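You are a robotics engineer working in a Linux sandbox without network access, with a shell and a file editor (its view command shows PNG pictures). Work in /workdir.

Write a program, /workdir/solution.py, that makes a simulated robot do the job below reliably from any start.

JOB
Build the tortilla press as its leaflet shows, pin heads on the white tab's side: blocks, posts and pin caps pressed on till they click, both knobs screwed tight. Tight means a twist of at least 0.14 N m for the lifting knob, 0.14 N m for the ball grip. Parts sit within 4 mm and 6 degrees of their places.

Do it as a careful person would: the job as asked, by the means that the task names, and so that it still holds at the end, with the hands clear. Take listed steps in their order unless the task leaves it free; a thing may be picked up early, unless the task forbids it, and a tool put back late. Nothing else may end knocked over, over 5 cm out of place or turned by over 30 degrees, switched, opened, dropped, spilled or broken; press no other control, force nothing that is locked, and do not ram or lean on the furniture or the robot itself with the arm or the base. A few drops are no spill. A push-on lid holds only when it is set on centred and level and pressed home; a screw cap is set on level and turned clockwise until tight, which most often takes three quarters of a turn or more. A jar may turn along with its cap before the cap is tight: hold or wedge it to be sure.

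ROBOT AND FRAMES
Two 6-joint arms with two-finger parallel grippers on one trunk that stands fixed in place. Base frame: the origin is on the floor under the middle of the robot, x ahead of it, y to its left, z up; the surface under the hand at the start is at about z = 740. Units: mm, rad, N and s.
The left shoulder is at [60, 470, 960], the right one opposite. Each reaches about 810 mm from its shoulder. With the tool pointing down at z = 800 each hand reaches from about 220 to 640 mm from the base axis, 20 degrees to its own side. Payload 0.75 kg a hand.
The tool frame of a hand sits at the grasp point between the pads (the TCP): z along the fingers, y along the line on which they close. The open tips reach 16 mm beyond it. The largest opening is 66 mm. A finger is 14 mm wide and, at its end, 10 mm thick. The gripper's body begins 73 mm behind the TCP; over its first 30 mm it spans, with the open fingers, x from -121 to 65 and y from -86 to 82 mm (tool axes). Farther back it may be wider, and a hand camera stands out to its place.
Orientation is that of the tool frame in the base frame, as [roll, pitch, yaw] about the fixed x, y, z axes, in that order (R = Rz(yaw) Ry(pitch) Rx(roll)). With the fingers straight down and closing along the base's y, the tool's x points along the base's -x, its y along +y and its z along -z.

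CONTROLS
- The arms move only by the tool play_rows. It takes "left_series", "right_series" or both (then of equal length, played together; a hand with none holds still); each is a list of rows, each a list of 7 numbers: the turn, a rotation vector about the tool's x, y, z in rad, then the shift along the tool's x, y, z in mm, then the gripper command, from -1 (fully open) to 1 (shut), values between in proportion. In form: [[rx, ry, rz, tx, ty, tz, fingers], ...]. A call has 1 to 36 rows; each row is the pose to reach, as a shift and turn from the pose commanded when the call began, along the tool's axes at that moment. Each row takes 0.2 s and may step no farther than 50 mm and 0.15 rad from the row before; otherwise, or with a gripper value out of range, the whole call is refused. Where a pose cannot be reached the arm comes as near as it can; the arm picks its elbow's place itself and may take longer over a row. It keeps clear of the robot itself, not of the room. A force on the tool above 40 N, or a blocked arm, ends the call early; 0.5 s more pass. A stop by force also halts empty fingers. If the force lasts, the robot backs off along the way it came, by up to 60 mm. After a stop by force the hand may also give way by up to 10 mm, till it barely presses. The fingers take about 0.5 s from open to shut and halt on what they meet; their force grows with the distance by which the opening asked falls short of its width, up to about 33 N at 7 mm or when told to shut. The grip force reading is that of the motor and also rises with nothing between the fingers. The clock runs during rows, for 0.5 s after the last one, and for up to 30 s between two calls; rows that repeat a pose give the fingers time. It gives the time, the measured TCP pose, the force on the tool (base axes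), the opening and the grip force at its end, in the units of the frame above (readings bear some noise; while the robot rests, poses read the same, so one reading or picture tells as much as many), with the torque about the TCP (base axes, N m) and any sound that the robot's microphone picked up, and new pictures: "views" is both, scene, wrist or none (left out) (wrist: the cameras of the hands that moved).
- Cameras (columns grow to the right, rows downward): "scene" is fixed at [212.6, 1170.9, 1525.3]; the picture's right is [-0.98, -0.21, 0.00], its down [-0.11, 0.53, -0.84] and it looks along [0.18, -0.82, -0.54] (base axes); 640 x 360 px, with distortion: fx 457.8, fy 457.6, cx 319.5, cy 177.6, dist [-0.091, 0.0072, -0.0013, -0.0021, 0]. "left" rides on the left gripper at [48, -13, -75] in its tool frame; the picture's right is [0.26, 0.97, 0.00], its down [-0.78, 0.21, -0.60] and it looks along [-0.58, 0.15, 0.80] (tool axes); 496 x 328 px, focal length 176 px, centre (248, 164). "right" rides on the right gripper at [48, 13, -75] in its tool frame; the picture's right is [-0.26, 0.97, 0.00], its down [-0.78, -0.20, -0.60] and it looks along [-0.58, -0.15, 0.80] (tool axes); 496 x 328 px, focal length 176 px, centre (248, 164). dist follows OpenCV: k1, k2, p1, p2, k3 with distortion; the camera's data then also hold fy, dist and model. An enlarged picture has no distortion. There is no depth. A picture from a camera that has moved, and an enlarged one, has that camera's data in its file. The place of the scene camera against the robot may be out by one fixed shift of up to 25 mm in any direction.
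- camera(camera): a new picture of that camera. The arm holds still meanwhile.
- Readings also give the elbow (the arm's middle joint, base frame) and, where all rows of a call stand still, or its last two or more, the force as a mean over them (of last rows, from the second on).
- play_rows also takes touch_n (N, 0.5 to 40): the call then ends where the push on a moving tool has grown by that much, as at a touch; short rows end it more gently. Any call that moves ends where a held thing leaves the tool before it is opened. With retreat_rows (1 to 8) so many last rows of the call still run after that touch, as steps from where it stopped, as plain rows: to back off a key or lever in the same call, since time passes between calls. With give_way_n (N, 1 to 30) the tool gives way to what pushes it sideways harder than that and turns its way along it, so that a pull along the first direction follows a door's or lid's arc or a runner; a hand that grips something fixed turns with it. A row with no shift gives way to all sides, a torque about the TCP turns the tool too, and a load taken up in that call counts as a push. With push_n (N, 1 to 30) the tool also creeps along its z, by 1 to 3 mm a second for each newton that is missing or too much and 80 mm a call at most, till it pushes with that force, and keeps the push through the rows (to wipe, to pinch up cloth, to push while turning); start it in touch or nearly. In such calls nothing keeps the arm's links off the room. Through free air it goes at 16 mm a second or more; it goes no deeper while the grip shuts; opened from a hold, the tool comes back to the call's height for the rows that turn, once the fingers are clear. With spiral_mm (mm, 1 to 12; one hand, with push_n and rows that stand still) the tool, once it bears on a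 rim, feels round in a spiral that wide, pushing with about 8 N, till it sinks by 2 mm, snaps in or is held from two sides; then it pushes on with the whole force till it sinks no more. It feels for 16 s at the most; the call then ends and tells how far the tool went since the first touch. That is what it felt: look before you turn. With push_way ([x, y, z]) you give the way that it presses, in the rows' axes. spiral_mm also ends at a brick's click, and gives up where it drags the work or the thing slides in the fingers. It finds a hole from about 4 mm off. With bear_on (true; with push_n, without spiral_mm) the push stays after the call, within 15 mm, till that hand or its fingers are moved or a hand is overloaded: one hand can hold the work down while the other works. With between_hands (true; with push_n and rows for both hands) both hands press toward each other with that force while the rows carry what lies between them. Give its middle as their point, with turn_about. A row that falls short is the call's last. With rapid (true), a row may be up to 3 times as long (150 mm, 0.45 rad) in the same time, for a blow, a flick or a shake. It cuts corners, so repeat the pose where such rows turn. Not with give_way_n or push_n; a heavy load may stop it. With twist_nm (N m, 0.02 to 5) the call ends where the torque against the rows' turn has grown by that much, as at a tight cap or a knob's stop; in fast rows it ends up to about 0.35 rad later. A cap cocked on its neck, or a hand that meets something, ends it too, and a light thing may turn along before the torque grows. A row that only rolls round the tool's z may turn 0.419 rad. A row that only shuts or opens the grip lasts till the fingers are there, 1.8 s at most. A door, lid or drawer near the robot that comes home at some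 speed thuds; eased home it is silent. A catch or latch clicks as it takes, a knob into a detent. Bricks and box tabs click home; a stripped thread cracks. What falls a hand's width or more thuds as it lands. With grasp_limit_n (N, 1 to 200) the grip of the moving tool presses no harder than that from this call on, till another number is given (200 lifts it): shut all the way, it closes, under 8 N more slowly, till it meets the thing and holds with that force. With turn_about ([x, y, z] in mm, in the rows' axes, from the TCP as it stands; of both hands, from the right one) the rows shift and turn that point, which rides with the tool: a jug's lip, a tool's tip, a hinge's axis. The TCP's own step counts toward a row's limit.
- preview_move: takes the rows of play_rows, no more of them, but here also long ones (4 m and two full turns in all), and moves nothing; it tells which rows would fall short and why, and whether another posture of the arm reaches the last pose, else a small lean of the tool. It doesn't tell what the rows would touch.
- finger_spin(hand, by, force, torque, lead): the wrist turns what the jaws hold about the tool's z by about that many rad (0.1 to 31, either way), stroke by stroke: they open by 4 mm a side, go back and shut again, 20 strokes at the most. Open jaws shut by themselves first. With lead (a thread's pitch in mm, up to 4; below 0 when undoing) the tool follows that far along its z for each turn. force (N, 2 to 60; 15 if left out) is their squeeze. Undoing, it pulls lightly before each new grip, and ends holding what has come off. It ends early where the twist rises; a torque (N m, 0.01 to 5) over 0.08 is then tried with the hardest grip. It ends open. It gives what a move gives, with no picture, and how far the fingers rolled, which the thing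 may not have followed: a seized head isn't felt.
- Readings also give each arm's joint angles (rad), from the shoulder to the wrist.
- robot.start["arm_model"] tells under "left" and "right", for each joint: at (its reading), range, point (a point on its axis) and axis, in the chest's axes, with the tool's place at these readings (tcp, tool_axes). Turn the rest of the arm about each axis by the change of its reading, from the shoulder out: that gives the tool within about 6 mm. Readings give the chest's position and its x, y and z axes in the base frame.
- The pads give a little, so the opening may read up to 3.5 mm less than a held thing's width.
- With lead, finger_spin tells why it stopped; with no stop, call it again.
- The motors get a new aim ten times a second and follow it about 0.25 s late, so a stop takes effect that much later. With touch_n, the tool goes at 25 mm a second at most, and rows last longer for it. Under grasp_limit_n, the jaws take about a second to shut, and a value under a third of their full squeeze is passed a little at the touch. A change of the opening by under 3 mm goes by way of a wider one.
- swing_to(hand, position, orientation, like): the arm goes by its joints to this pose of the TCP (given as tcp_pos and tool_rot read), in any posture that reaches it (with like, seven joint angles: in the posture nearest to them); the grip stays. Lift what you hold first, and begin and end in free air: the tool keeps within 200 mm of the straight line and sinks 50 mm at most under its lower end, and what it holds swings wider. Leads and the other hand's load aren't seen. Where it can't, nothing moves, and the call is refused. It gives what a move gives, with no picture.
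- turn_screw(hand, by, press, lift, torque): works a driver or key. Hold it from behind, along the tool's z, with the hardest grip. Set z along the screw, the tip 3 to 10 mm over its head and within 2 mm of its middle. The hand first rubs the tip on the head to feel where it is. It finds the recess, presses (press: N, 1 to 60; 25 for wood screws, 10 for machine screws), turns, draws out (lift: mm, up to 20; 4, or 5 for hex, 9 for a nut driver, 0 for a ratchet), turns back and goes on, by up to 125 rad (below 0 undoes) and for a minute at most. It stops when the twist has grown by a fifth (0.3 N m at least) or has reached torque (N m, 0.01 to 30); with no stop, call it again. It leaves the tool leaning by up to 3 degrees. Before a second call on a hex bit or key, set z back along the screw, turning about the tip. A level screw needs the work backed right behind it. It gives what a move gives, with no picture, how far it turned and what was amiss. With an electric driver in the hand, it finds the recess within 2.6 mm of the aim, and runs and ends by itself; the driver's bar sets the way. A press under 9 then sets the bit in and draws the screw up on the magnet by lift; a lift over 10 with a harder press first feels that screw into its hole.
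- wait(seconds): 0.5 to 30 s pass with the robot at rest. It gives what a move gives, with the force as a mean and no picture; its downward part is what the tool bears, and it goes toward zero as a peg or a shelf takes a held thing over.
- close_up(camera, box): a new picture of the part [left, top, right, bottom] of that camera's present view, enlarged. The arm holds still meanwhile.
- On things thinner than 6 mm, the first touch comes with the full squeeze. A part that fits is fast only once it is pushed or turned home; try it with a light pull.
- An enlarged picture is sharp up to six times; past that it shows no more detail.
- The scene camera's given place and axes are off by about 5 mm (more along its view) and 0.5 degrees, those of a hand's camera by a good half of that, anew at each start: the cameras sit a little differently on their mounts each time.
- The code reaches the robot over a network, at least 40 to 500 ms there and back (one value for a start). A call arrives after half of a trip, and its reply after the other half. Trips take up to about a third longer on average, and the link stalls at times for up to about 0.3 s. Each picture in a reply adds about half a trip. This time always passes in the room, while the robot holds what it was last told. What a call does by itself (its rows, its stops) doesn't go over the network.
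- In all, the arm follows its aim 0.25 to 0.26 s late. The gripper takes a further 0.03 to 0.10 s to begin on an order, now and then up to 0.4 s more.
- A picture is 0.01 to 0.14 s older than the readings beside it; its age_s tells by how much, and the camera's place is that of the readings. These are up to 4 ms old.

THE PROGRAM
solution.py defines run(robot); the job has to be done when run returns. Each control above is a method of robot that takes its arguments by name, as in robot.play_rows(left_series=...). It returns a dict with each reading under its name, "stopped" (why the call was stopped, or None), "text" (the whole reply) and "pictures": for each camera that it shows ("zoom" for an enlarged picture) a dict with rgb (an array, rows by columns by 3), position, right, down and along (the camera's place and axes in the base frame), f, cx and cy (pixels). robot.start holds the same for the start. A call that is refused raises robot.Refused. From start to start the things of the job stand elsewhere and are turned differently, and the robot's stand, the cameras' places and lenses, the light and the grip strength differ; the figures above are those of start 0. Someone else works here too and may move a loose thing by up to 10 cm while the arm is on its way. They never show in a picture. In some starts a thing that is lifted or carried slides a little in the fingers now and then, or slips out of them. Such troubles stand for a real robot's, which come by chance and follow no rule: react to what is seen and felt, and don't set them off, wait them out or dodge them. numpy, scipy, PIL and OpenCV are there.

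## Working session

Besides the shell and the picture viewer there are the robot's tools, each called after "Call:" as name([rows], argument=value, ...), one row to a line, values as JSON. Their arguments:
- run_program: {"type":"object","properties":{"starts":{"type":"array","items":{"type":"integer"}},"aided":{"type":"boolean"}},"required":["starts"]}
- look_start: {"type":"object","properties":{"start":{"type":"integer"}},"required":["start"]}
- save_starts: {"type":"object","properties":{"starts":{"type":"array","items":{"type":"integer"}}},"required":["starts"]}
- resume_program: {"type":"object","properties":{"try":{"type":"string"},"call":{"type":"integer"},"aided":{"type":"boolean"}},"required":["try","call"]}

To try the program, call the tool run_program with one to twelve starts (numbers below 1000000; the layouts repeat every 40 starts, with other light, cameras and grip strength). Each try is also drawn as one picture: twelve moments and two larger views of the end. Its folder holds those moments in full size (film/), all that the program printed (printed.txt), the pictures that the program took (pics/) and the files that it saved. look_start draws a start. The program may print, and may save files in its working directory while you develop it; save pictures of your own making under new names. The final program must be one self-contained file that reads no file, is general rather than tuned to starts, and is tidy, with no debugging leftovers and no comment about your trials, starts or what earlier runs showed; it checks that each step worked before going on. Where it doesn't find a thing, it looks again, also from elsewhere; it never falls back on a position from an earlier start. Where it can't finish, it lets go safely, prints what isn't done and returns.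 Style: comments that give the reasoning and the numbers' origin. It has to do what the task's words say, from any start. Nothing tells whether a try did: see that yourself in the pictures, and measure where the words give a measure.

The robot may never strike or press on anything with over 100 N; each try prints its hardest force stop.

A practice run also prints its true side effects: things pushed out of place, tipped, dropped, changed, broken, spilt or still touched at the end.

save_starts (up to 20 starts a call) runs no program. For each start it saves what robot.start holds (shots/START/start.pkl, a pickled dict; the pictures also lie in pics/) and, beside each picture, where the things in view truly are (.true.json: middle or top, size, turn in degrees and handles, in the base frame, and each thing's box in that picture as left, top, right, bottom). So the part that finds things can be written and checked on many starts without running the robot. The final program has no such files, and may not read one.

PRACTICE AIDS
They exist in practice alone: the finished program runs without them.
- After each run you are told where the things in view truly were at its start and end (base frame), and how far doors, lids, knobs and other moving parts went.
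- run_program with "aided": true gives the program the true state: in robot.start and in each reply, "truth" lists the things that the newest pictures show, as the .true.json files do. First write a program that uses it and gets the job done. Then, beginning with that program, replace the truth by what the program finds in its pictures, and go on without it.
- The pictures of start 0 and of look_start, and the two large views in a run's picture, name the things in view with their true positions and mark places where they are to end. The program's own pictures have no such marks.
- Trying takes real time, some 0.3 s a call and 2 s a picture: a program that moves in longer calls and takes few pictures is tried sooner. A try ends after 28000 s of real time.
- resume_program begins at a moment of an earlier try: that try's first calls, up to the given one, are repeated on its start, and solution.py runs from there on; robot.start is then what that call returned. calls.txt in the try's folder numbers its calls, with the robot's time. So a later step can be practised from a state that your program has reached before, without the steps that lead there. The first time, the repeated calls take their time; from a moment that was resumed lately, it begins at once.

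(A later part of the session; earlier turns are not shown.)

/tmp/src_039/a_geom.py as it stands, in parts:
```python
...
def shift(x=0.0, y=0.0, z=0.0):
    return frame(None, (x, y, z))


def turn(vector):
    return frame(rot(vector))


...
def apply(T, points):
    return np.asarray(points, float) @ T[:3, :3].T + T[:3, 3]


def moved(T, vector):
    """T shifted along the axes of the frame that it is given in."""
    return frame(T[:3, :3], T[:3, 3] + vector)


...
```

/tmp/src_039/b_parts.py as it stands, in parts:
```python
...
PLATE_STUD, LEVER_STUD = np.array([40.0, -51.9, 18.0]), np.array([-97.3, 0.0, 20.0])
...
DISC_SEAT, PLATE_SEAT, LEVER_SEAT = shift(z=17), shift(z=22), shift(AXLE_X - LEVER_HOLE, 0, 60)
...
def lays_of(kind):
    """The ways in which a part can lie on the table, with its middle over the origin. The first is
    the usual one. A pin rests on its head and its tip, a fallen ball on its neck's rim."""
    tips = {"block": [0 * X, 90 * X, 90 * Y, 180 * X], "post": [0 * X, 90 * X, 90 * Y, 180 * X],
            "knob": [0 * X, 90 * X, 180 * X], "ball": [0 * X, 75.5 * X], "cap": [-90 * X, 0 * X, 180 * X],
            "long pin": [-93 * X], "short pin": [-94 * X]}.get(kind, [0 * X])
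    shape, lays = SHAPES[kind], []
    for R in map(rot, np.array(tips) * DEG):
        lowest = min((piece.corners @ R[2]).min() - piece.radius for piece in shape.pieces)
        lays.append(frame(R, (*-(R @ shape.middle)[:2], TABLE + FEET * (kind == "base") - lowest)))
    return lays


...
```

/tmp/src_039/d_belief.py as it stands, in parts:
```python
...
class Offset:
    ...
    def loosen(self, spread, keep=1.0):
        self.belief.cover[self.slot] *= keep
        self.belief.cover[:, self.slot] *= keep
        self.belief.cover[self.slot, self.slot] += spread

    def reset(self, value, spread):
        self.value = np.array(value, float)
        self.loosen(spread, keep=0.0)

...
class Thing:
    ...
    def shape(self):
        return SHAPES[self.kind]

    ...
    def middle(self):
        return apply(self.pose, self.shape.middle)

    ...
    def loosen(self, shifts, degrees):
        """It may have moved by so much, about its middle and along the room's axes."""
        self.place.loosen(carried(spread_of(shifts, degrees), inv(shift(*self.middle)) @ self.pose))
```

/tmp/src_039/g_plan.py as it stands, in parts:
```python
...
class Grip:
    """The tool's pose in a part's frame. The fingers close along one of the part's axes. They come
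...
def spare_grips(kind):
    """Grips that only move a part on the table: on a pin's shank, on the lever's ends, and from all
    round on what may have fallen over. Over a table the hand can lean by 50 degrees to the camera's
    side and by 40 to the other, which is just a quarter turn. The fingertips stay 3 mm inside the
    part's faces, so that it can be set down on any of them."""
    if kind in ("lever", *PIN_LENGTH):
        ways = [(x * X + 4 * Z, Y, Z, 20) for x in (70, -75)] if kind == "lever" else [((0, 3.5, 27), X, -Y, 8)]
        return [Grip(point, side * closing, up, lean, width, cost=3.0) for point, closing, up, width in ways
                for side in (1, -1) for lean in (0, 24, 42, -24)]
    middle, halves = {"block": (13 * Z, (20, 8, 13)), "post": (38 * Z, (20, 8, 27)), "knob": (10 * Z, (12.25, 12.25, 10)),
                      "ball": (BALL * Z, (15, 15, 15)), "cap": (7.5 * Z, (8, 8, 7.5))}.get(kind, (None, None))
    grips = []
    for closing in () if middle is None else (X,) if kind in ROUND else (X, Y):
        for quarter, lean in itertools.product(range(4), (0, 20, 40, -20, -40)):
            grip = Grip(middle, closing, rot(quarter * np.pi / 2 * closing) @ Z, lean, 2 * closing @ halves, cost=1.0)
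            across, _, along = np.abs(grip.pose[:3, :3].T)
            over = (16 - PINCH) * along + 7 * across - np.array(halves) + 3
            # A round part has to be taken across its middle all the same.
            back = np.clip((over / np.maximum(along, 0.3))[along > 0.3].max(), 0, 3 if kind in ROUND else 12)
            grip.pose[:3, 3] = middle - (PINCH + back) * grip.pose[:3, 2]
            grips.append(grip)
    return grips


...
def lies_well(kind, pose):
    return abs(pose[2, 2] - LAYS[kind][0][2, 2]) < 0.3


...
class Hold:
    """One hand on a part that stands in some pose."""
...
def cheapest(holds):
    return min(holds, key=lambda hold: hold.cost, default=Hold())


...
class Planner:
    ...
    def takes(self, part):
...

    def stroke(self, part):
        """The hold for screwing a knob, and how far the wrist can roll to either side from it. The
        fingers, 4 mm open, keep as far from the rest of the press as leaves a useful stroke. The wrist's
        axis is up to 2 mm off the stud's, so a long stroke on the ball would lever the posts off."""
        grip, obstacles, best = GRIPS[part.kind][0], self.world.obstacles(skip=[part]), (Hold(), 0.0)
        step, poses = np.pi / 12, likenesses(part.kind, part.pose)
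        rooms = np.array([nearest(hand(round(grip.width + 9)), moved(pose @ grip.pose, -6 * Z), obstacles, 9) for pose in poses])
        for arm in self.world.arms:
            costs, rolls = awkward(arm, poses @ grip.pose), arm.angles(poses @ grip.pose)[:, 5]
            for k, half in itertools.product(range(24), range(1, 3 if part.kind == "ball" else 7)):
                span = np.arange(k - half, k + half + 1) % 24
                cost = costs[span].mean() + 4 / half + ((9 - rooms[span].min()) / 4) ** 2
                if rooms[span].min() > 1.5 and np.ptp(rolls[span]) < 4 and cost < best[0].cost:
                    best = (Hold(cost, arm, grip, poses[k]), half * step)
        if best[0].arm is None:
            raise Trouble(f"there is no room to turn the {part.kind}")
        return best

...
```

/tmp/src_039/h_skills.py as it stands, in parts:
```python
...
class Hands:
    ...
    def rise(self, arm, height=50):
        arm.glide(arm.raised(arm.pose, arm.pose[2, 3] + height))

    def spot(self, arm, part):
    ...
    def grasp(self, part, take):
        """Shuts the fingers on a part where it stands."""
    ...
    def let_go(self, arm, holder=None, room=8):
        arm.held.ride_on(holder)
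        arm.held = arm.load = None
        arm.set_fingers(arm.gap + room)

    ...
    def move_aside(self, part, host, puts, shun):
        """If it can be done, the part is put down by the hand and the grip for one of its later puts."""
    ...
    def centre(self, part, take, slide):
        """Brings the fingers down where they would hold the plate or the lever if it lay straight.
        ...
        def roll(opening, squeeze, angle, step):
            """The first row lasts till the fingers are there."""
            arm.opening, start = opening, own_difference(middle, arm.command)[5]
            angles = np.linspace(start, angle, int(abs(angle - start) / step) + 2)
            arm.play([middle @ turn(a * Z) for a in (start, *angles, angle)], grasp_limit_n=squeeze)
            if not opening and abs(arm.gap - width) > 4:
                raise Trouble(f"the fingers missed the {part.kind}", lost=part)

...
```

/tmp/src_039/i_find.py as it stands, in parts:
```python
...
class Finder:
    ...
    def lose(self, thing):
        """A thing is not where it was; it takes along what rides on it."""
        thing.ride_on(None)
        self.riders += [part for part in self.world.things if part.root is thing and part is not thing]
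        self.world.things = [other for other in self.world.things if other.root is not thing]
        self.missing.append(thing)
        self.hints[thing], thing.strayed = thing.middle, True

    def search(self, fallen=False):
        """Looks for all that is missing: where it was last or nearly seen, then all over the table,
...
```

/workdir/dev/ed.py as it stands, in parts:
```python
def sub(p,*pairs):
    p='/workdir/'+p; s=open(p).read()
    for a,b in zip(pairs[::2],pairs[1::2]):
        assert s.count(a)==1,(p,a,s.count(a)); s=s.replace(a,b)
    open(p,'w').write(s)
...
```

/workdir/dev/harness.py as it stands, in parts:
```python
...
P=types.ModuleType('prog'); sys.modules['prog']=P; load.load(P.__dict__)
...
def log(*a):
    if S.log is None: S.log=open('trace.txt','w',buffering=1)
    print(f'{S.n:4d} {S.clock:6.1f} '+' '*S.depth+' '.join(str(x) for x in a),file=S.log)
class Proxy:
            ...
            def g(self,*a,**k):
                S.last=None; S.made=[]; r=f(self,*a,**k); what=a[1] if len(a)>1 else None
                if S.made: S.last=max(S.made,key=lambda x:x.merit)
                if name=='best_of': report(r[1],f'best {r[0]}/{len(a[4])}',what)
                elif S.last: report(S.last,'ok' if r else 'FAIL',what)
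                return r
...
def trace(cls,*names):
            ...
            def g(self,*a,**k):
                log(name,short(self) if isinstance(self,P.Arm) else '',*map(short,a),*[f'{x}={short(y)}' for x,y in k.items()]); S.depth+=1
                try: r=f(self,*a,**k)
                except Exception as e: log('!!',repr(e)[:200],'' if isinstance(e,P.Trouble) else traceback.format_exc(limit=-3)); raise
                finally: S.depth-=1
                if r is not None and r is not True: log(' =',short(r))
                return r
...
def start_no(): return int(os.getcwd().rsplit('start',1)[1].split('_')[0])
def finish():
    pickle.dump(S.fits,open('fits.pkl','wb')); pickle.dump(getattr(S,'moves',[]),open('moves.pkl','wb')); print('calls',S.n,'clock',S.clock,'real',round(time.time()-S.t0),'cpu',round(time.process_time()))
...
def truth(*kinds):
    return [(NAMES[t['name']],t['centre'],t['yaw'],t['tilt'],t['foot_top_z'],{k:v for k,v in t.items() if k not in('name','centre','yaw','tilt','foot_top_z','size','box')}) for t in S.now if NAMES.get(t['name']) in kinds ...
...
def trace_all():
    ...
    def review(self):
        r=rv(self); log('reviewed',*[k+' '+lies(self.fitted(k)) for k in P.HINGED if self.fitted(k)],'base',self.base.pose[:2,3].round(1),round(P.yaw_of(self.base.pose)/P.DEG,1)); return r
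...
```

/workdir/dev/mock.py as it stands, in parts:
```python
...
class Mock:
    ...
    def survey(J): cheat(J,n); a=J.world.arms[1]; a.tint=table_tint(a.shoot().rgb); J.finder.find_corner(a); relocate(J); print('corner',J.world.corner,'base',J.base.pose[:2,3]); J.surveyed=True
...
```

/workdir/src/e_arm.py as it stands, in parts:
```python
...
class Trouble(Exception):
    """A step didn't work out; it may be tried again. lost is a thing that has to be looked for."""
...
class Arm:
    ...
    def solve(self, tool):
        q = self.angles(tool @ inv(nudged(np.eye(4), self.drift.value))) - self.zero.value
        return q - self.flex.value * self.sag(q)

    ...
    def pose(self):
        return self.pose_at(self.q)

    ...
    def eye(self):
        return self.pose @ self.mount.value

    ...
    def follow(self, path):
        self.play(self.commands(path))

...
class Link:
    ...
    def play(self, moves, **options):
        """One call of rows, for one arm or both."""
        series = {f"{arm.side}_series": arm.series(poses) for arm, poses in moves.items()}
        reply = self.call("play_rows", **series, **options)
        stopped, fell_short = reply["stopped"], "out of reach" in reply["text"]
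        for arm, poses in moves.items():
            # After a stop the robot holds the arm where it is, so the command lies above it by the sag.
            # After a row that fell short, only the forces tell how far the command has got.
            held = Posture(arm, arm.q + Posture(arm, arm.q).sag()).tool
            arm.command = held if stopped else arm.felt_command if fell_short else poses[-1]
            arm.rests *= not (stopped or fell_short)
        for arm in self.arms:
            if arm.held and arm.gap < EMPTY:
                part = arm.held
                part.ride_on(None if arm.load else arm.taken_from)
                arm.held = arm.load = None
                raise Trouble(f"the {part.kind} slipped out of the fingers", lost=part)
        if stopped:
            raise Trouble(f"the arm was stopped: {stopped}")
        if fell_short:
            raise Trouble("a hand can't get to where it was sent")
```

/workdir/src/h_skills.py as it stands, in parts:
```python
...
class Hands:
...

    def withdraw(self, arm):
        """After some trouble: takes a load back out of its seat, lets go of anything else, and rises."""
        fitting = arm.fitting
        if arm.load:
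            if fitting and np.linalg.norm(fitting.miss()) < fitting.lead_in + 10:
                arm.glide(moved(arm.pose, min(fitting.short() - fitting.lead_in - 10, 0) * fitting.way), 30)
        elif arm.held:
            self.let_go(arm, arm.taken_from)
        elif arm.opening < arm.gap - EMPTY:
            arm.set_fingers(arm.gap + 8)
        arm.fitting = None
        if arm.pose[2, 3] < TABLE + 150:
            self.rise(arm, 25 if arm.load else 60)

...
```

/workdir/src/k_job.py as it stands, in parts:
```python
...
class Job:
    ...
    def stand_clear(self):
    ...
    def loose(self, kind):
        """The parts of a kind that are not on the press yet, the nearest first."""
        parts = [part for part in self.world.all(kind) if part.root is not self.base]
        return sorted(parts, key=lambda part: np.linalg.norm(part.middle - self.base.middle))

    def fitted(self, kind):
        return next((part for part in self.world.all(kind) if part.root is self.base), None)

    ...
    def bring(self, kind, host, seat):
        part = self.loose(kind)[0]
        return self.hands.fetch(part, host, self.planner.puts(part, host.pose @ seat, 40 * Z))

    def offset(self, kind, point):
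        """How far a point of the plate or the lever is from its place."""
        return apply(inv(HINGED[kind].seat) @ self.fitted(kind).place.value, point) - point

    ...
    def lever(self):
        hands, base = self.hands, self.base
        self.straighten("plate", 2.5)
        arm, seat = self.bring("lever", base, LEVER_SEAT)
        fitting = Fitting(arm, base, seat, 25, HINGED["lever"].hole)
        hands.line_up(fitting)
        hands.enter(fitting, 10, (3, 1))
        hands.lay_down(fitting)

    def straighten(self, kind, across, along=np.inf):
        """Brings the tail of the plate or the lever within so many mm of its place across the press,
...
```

```bash
cd /workdir; sed -n 255,266p src/g_plan.py; cat > /tmp/e2.py <<'E'
import sys; sys.path.insert(0,'dev')
from ed import *
sub('src/e_arm.py','"out of reach" in reply["text"]','"hand out of reach" in reply["text"]')
sub('src/b_parts.py','''"long pin": [-93 * X], "short pin": [-94 * X]}''','''"long pin": [-93 * X], "short pin": [-94 * X], "lever": [0 * X, 90 * X, -90 * X]}''')
sub('src/g_plan.py',
'''    """Grips that only move a part on the table: on a pin's shank, on the lever's ends, and from all
    round on what may have fallen over.''','''    """Grips that only move a part on the table: on a pin's shank, on the lever's ends and sides, and from
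    all round on what may have fallen over.''',
'''        ways = [(x * X + 4 * Z, Y, Z, 20) for x in (70, -75)] if kind == "lever" else [((0, 3.5, 27), X, -Y, 8)]
''','''        ways = [((0, 3.5, 27), X, -Y, 8)]
        if kind == "lever":
            ways = [((x, 0, 4), Y, Z, 20) for x in (70, -75)]
            ways += [((x, -6 * side, 10), Z, side * Y, 20) for x in (40, -30) for side in (1, -1)]
''',
'''    def stroke(self, part):
''','''    def roll(self, lever, side, poses):
        """The hold on the stud of a lever that lies on its side, for rolling it through some poses."""
        grips = [Grip(LEVER_STUD + (0, side, 2.5), closing, Z, lean, 6, 16) for closing in (X, -X) for lean in (50, 60, 70, -50, -60, -70)]
        return cheapest(Hold(sum(self.hold(arm, lever, grip, pose[None], grip.opening).cost for pose in poses), arm, grip, poses[0])
                        for arm in self.world.arms for grip in grips)

    def stroke(self, part):
''')
sub('src/h_skills.py',
'''    def withdraw(self, arm):
''','''    def roll_up(self, lever):
        """Rolls the lever from its side over an edge. Tipped by 65 degrees, it drops onto its foot."""
        side = np.sign(lever.pose[2, 1])
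        way = [lever.pose @ shift(y=-10 * side) @ turn(-side * degrees * DEG * X) @ shift(y=10 * side) for degrees in range(0, 91, 5)]
        take = self.planner.roll(lever, side, way[:14:13])
        if np.isinf(take.cost):
            self.move_aside(lever, lever, [], [(lever.middle, 0)])
            raise Trouble("the lever lies on its side, and there was no room to roll it up")
        self.grasp(lever, take)
        arm, hold, start = take.arm, inv(lever.place.value), lever.pose
        arm.follow([arm.solve(moved(start @ inv(way[0]) @ pose, 2 * Z) @ hold) for pose in way[1:14] + way[13:14]])
        self.let_go(arm, room=16)
        self.rise(arm, 60)
        lever.place.reset(start @ inv(way[0]) @ way[-1], 0 * np.eye(6))
        lever.loosen([4, 4, 1], [1, 1, 4])
        self.spot(arm, lever)

    def withdraw(self, arm):
''')
sub('src/k_job.py',
'''        self.straighten("plate", 2.5)
        arm, seat = self.bring("lever", base, LEVER_SEAT)
''','''        if not lies_well("lever", self.loose("lever")[0].pose):
            hands.roll_up(self.loose("lever")[0])
        self.straighten("plate", 2.5)
        arm, seat = self.bring("lever", base, LEVER_SEAT)
''')
E
python3 /tmp/e2.py; cat src/d_belief.py | sed -n 45,109p; sed -n 140,200p dev/harness.py; cat dev/prog.py dev/load.py
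```

```text
    def aside(self, arm, shun):
        """A place for a load, held as it is now; near the hand, but not near some points. If it has
        slid up between the fingers, it is let go up to 10 mm above the table."""
        part, obstacles = arm.load, self.world.obstacles(skip=[arm.load])
        pose, opening = likenesses(part.kind, part.pose)[0], round(min(arm.gap + 12, OPEN))
        tool, lays = inv(pose) @ arm.pose, []
        for lay in LAYS[part.kind]:
            lowest = max(apply(alike @ tool, hand(opening).corners)[:, 2].min() for alike in turned_on(part.kind, lay))
            lays.append(moved(lay, np.clip(TABLE + 2 - lowest, 0, 10) * Z))
        for margin in (20, 8):
            spots, (costs,) = self.spots(part, lays, [(arm, tool, opening)], margin)
            places, tipped = np.array([poses[0, :3, 3] for poses in spots]), [not lies_well(part.kind, poses[0]) for poses in spots]
    def reset(self, value, spread):
        self.value = np.array(value, float)
        self.loosen(spread, keep=0.0)

    def follow(self, value, rates):
        """From now on it stands for something that depends on the unknowns by these rates."""
        change = np.eye(self.belief.SIZE)
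        change[self.slot] = rates
        self.value, self.belief.cover = value, change @ self.belief.cover @ change.T

    def upon(self, pose, rates):
        return pose @ self.value, carry(self.value) @ rates + self.rates


def relative(outer, inner):
    """One (pose, rates) pair as seen from another."""
    pose = inv(outer[0]) @ inner[0]
    return pose, inner[1] - carry(pose) @ outer[1]


ROOM = (np.eye(4), np.zeros((6, Belief.SIZE)))


class Thing:
    """A part. It rides on its holder: an arm, another part, or nothing."""

    def __init__(self, belief, kind, pose, spread):
        self.kind, self.holder, self.place = kind, None, Offset(belief, pose, spread)
        self.turned = 0.0   # how far it has been screwed on, at the most
        self.strayed = False   # whether it has had to be looked for anew

    def shape(self):
        return SHAPES[self.kind]

    @property
    def pose(self):
        return self.place.value if self.holder is None else self.holder.pose @ self.place.value

    @property
    def root(self):
        return self.holder.root if isinstance(self.holder, Thing) else self

    @property
    def middle(self):
        return apply(self.pose, self.shape.middle)

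    def known(self):
        return self.place.upon(*(ROOM if self.holder is None else self.holder.known()))

    def ride_on(self, holder):
        self.place.follow(*relative(ROOM if holder is None else holder.known(), self.known()))
        self.holder = holder

    @contextlib.contextmanager
    def supposed_at(self, place):
        believed, self.place.value = self.place.value, place
        try:
            yield
        finally:
            self.place.value = believed

    def loosen(self, shifts, degrees):
        """It may have moved by so much, about its middle and along the room's axes."""
        self.place.loosen(carried(spread_of(shifts, degrees), inv(shift(*self.middle)) @ self.pose))
    def play2(self,poses,**k):
        q0=self.q; c=self.angles(np.array([self.command]+self.rows(poses))); r=play(self,poses,**k)
        S.moves.append(dict(n=S.n,side=self.side,q0=q0,q=self.q,cmd=c,load=self.load and self.load.kind,ok=r,opt=k,F=self.force,strain=self.strain,by=sys._getframe(1).f_code.co_name)); return r
    P.Arm.play=play2
    g=P.Arm.glide
    def glide(self,goal,*a,**k):
        r=g(self,goal,*a,**k); f=self.fitting
        log('glide',self.side,short(goal),'left',P.difference(self.pose,goal)[:3].round(1),'F',self.force,off(f) if f and f.part is self.held else ''); return r
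    P.Arm.glide=glide
    lp=P.Link.play
    def lplay(self,moves,**k):
        r=lp(self,moves,**k); by=[x.name for x in traceback.extract_stack()]
        if len(moves)>1: log('both',[(a.side,a.force,a.pose[:3,3].round(1)) for a in moves],*[off(a.fitting) for a in moves if a.held])
        elif 'tighten' in by or 'roll' in by:
            a=next(iter(moves)); log('roll q6',round(a.q[5],3),'cmd',round(a.angles(a.command)[5],3),'twist',round(a.twist,2),'gap',a.gap,'z',a.pose[2,3].round(1),'F',a.force)
        return r
    P.Link.play=lplay
    lv=P.Hands.inspect
    def inspect(self,arm,part,pose): lv(self,arm,part,pose); log('left',part.kind,lies(part))
    P.Hands.inspect=inspect
    rv=P.Job.review
    def review(self):
        r=rv(self); log('reviewed',*[k+' '+lies(self.fitted(k)) for k in P.HINGED if self.fitted(k)],'base',self.base.pose[:2,3].round(1),round(P.yaw_of(self.base.pose)/P.DEG,1)); return r
    P.Job.review=review
    hs=P.Hands.slide
    def slide(self,base,prods,way):
        log('SLIDE to',way[-1][:2,3].round(1),round(P.yaw_of(way[-1])/P.DEG,1),'via',way[12][:2,3].round(1),[(p.arm.side,p.grip.pose[:3,3].round(),p.grip.pose[:3,2].round(2),round(p.cost,1)) for p in prods]); hs(self,base,prods,way)
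    P.Hands.slide=slide
    sf=P.Arm.set_fingers
    def set_fingers(self,o,*a,**k): sf(self,o,*a,**k); log('fingers',self.side,round(o,1),'gap',self.gap)
    P.Arm.set_fingers=set_fingers
    pl=P.Planner.plan
    def plan(self,part,*a,**k):
        t=time.process_time(); r0=pl(self,part,*a,**k); r=r0[1:]; lean=lambda h:round(np.arccos(min(1,-(h.pose@h.grip.pose)[2,2]))/P.DEG)
        if np.isinf(r0[0]): log('plan',short(part),'inf'); return r0
        log('plan',short(part),f'{r0[0]:.1f}',r[0].arm.side,'width',r[0].grip.width,'slant'*(r[0].grip is not r[0].grip.square),f'{r[0].cost:.1f}/{lean(r[0])} > {r[1].cost:.1f}/{lean(r[1])}',short(r[1].pose),r[2],f'cpu {time.process_time()-t:.1f}'); return r0
    P.Planner.plan=plan
    for name in ('survey','upright','disc','plate','pin','knob','lever','cap','finish'):
        def wrap(f,name):
            def g(self,*a):
                log('#### step',name,*a)
                try: f(self,*a)
                except Exception as e: log('#### TROUBLE',repr(e),' < '.join(f'{x.name}:{x.lineno}' for x in traceback.extract_tb(e.__traceback__)[::-1] if 'src' in x.filename)); raise
                if name=='survey': log('corner',self.world.corner); errors()
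            return g
        setattr(P.Job,name,wrap(getattr(P.Job,name),name))
    ji=P.Job.__init__
    def jinit(self,r): ji(self,r); S.job=self; S.world=self.world
    P.Job.__init__=jinit
    cf=P.Finder.confirm
    def confirm(self,arm,thing,*a):
        r=cf(self,arm,thing,*a)
        if r: log('FOUND',thing.kind,thing.middle.round(1),short(thing.pose),'yaw',round(P.yaw_of(thing.pose)/P.DEG,1))
        return r
    P.Finder.confirm=confirm
def errors():
    for t in S.world.things:
        c=[true_pose(x)[1] for x in S.truth.values() if NAMES.get(x['name'])==t.kind]
        if c and t.holder is None:
            T=min(c,key=lambda T:np.linalg.norm(T[:3,3]-t.pose[:3,3])); log('  error',t.kind,(t.pose[:3,3]-T[:3,3]).round(1),round(P.wrap(P.yaw_of(t.pose)-P.yaw_of(T),np.pi)/P.DEG,1))
"""Loads the source sections into one namespace, as the built program has them."""
import glob,os
def source(upto='z'):
    return '\n\n'.join(open(f).read() for f in sorted(glob.glob('/workdir/src/*.py')) if os.path.basename(f)[0]<=upto)
def load(ns,upto='z'):
    for f in sorted(glob.glob('/workdir/src/*.py')):
        if os.path.basename(f)[0]<=upto: exec(compile(open(f).read(),f,'exec'),ns)
cat: dev/prog.py: No such file or directory
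```

```bash
cd /workdir; ls dev; cat > dev/exp.py <<'E'
"""aided experiments, chosen by the start's number"""
from harness import *
import harness
def tip_lever(J,side):
    H,W,pl=J.hands,J.world,J.planner; lever=J.loose('lever')[0]; X,Y,Z=P.X,P.Y,P.Z
    for _ in range(3):
        way=[lever.pose@P.shift(y=-10*side)@P.turn(side*d*P.DEG*X)@P.shift(y=10*side) for d in range(0,91,5)]
        grips=[P.Grip(P.LEVER_STUD+(0,side,2.5),c,Z,l,6,16) for c in (X,-X) for l in (20,30,40,-20,-30,-40)]
        take=P.cheapest(P.Hold(sum(pl.hold(a,lever,g,p[None],g.opening).cost for p in way[:13:12]),a,g,way[0]) for a in W.arms for g in grips)
        if np.isfinite(take.cost): break
        H.move_aside(lever,lever,[],[(lever.middle,0)])
    H.grasp(lever,take); arm,hold,start=take.arm,P.inv(lever.place.value),lever.pose
    arm.follow([arm.solve(P.moved(start@P.inv(way[0])@p,2*Z)@hold) for p in way[1:13]+way[12:13]])
    H.let_go(arm,room=16); H.rise(arm,60)
    lever.place.reset(way[0],0*np.eye(6)); J.finder.lose(lever); J.finder.search(fallen=True)
    log('TIPPED found',lever.pose[:3,:3].round(2)[2],lever.middle.round(1),'meant',way[-1][2,:3].round(2),P.apply(way[-1],lever.shape.middle).round(1))
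def run(robot):
    trace_all(); trace(P.Hands,'roll_up'); n=start_no()
    if n//40 in (5,6):
        J=P.Job(Proxy(robot)); J.survey()
        for side in (1,-1):
            try:
                tip_lever(J,side); lever=J.loose('lever')[0]
                for _ in range(4):
                    if P.lies_well('lever',lever.pose): break
                    try: J.hands.roll_up(lever)
                    except P.Trouble as t:
                        log('#### TROUBLE',t); J.lost+=[t.lost]*(t.lost is not None); 
                        for arm in J.world.arms: J.hands.withdraw(arm)
                        if J.lost: J.finder.lose(J.lost.pop()); J.finder.search(fallen=True)
                log('ROLLED',lever.pose[2,:3].round(2),truth('lever'))
            except P.Trouble as t: log('#### TROUBLE',t)
        J.stand_clear(); return
    if n//40==7:
        st=P.Job.straighten; done=[]
        def straighten(self,kind,across,along=np.inf):
            if kind=='lever' and np.isfinite(along) and not done:
                done.append(1); part=self.fitted(kind); want=3.5 if n%2 else -3.5
                for _ in range(3):
                    self.review(); off=self.offset(kind,P.HINGED[kind].hole)[0]
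                    if 2.8<off*np.sign(want)<4.5: break
                    self.hands.centre(part,P.cheapest(self.planner.takes(part)),want-off)
                log('MISPLACED',self.offset(kind,P.HINGED[kind].hole)); part.place.value=P.HINGED[kind].seat.copy(); return
            st(self,kind,across,along)
        P.Job.straighten=straighten
    P.run(Proxy(robot))
E
cat > solution.py <<'E'
import sys; sys.path.insert(0,'/workdir/dev')
from harness import *
import exp
def run(robot):
    try: exp.run(robot)
    except BaseException: log(traceback.format_exc()); raise
    finally: finish()
E
head -12 dev/harness.py; cat prog.py; (time python3 dev/mock.py 4) 2>&1 | tail -5; (time python3 dev/mock.py 16) 2>&1 | tail -5
```

```text
__pycache__
an1.py
an10.py
an11.py
an12.py
an13.py
an14.py
an2.py
an20.py
an21.py
an22.py
an23.py
an3.py
an30.py
an31.py
an32.py
an33.py
an34.py
an35.py
an36.py
an4.py
an40.py
an41.py
an42.py
an5.py
an50.py
an51.py
an52.py
an53.py
an6.py
an7.py
an8.py
an9.py
build.py
caps.py
check.py
dbg1.py
dbg2.py
dbg3.py
dry.py
dry2.py
dry3.py
dry4.py
dry5.py
ed.py
ex.py
exp026.py
harness.py
header.txt
load.py
mock.py
pins.py
refit.py
shp.py
shp2.py
shp3.py
shp4.py
shp5.py
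surv.py
t1.py
t2.py
t3.py
t4.py
vz.py
"""Development harness: loads src/ as module prog, traces it, and keeps checkpoints."""
import sys,os,types,time,pickle,glob,functools,traceback
sys.path[:0]=['/workdir/dev','/workdir']
import numpy as np, cv2, load
cv2.setNumThreads(1)
np.set_printoptions(precision=2,suppress=True,linewidth=220)
P=types.ModuleType('prog'); sys.modules['prog']=P; load.load(P.__dict__)
S=types.SimpleNamespace(n=0,clock=0,log=None,truth={},now=[],world=None,depth=0,fits=[],made=[],t0=time.time())
def log(*a):
    if S.log is None: S.log=open('trace.txt','w',buffering=1)
    print(f'{S.n:4d} {S.clock:6.1f} '+' '*S.depth+' '.join(str(x) for x in a),file=S.log)
class Proxy:
4 529 1161 cpu 87

real	1m40.627s
user	1m41.416s
sys	0m2.343s
16 530 1127 cpu 61

real	1m14.546s
user	1m15.945s
sys	0m5.210scat: prog.py: No such file or directory
```

```bash
cd /workdir; tail -4 /tmp/mock/4.txt /tmp/mock/16.txt | cut -c1-200; grep -c TROUBLE /tmp/mock/4.txt /tmp/mock/16.txt; grep -n 'step pin lever' -A45 /tmp/mock/16.txt | grep -v 'travel\|close_in' | cut -c1-150 | tail -32
```

```text
/tmp/mock/4.txt:0
/tmp/mock/16.txt:0
349: 244  498.6 #### step pin lever
350- 244  498.6 slide_press  (Placing)
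351- 244  498.6  slide  base8 (Placing)
352- 244  498.6   plan short pin20 6.1 right width 17  0.5/24 > 0.4/20 [339.3  25.  748.5]z[ 0.95  0.31 -0.07] False cpu 0.5
353- 244  498.6  = False
354- 244  498.6 straighten  lever 5 1.60
355- 244  498.6  review 
356- 244  498.6   overlook  [395.  215.  814.4] 240 (left right)
358- 245  502.2    = left
359- 245  502.2   gap_at_head  left long pin19
360- 245  502.2    = 1.00
361- 245  502.2   = left
362- 245  502.2  reviewed plate hole [-0.1 -0.2] tail [-0.1 -0.2] lever hole [-0. -0.] tail [-0. -0.] base [395. 215.] -90.0
363- 245  502.2 thread  Placing -0.01
364- 245  502.2  plan short pin20 6.1 right width 17  0.5/24 > 0.4/20 [339.3  25.  748.5]z[ 0.95  0.31 -0.07] False cpu 0.5
365- 245  502.2  grasp  short pin20 Hold
370- 250  514.4   glide right [496.9 -15.8 769.5]z[ 0.39  0.13 -0.91] left [0. 0. 0.] F [0. 0. 0.] 
371- 251  515.4   fingers right 0 gap 16.5
372- 252  517.2  glide right [496.7 -16.  798.8]z[ 0.39  0.12 -0.91] left [0.  0.1 0. ] F [0. 0. 0.] 
373- 252  517.2  set_down  right [339.3  25.  748.5]z[ 0.95  0.31 -0.07]
376- 255  523.2   glide right [328.6  21.5 759.8]z[ 0.33  0.11 -0.94] left [0. 0. 0.] F [0. 0. 0.] 
377- 255  523.2   let_go  right room=12
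378- 256  524.2    fingers right 28.5 gap 28.5
379- 257  526.4   glide right [329.   22.4 816.5]z[ 0.33  0.11 -0.94] left [0.1 0.1 0.1] F [0. 0. 0.] 
380- 257  526.4  plan short pin20 4.3 left width 17  0.3/4 > 2.0/0 [350. 123. 812.]z[1. 0. 0.] True cpu 0.3
381- 257  526.4  grasp  short pin20 Hold
386- 262  540.6   glide left [332.4  22.7 759. ]z[-0.07 -0.02 -1.  ] left [ 0. -0.  0.] F [0. 0. 0.] 
387- 263  541.6   fingers left 0 gap 16.5
388- 264  543.4  glide left [332.3  22.9 788.6]z[-0.07 -0.02 -1.  ] left [ 0.  -0.1 -0. ] F [0. 0. 0.] 
389- 264  543.4  line_up  Fitting
392- 266  547.8  enter  Fitting 8 (2 2)
394- 268  551.6   glide left [304. 123. 822.]z[-0.  0. -1.] left [ 0. -0.  0.] F [0. 0. 0.] miss [ -0.   0. -56.] turn [-0. -0.  0.]
tail: option used in invalid context -- 4
```

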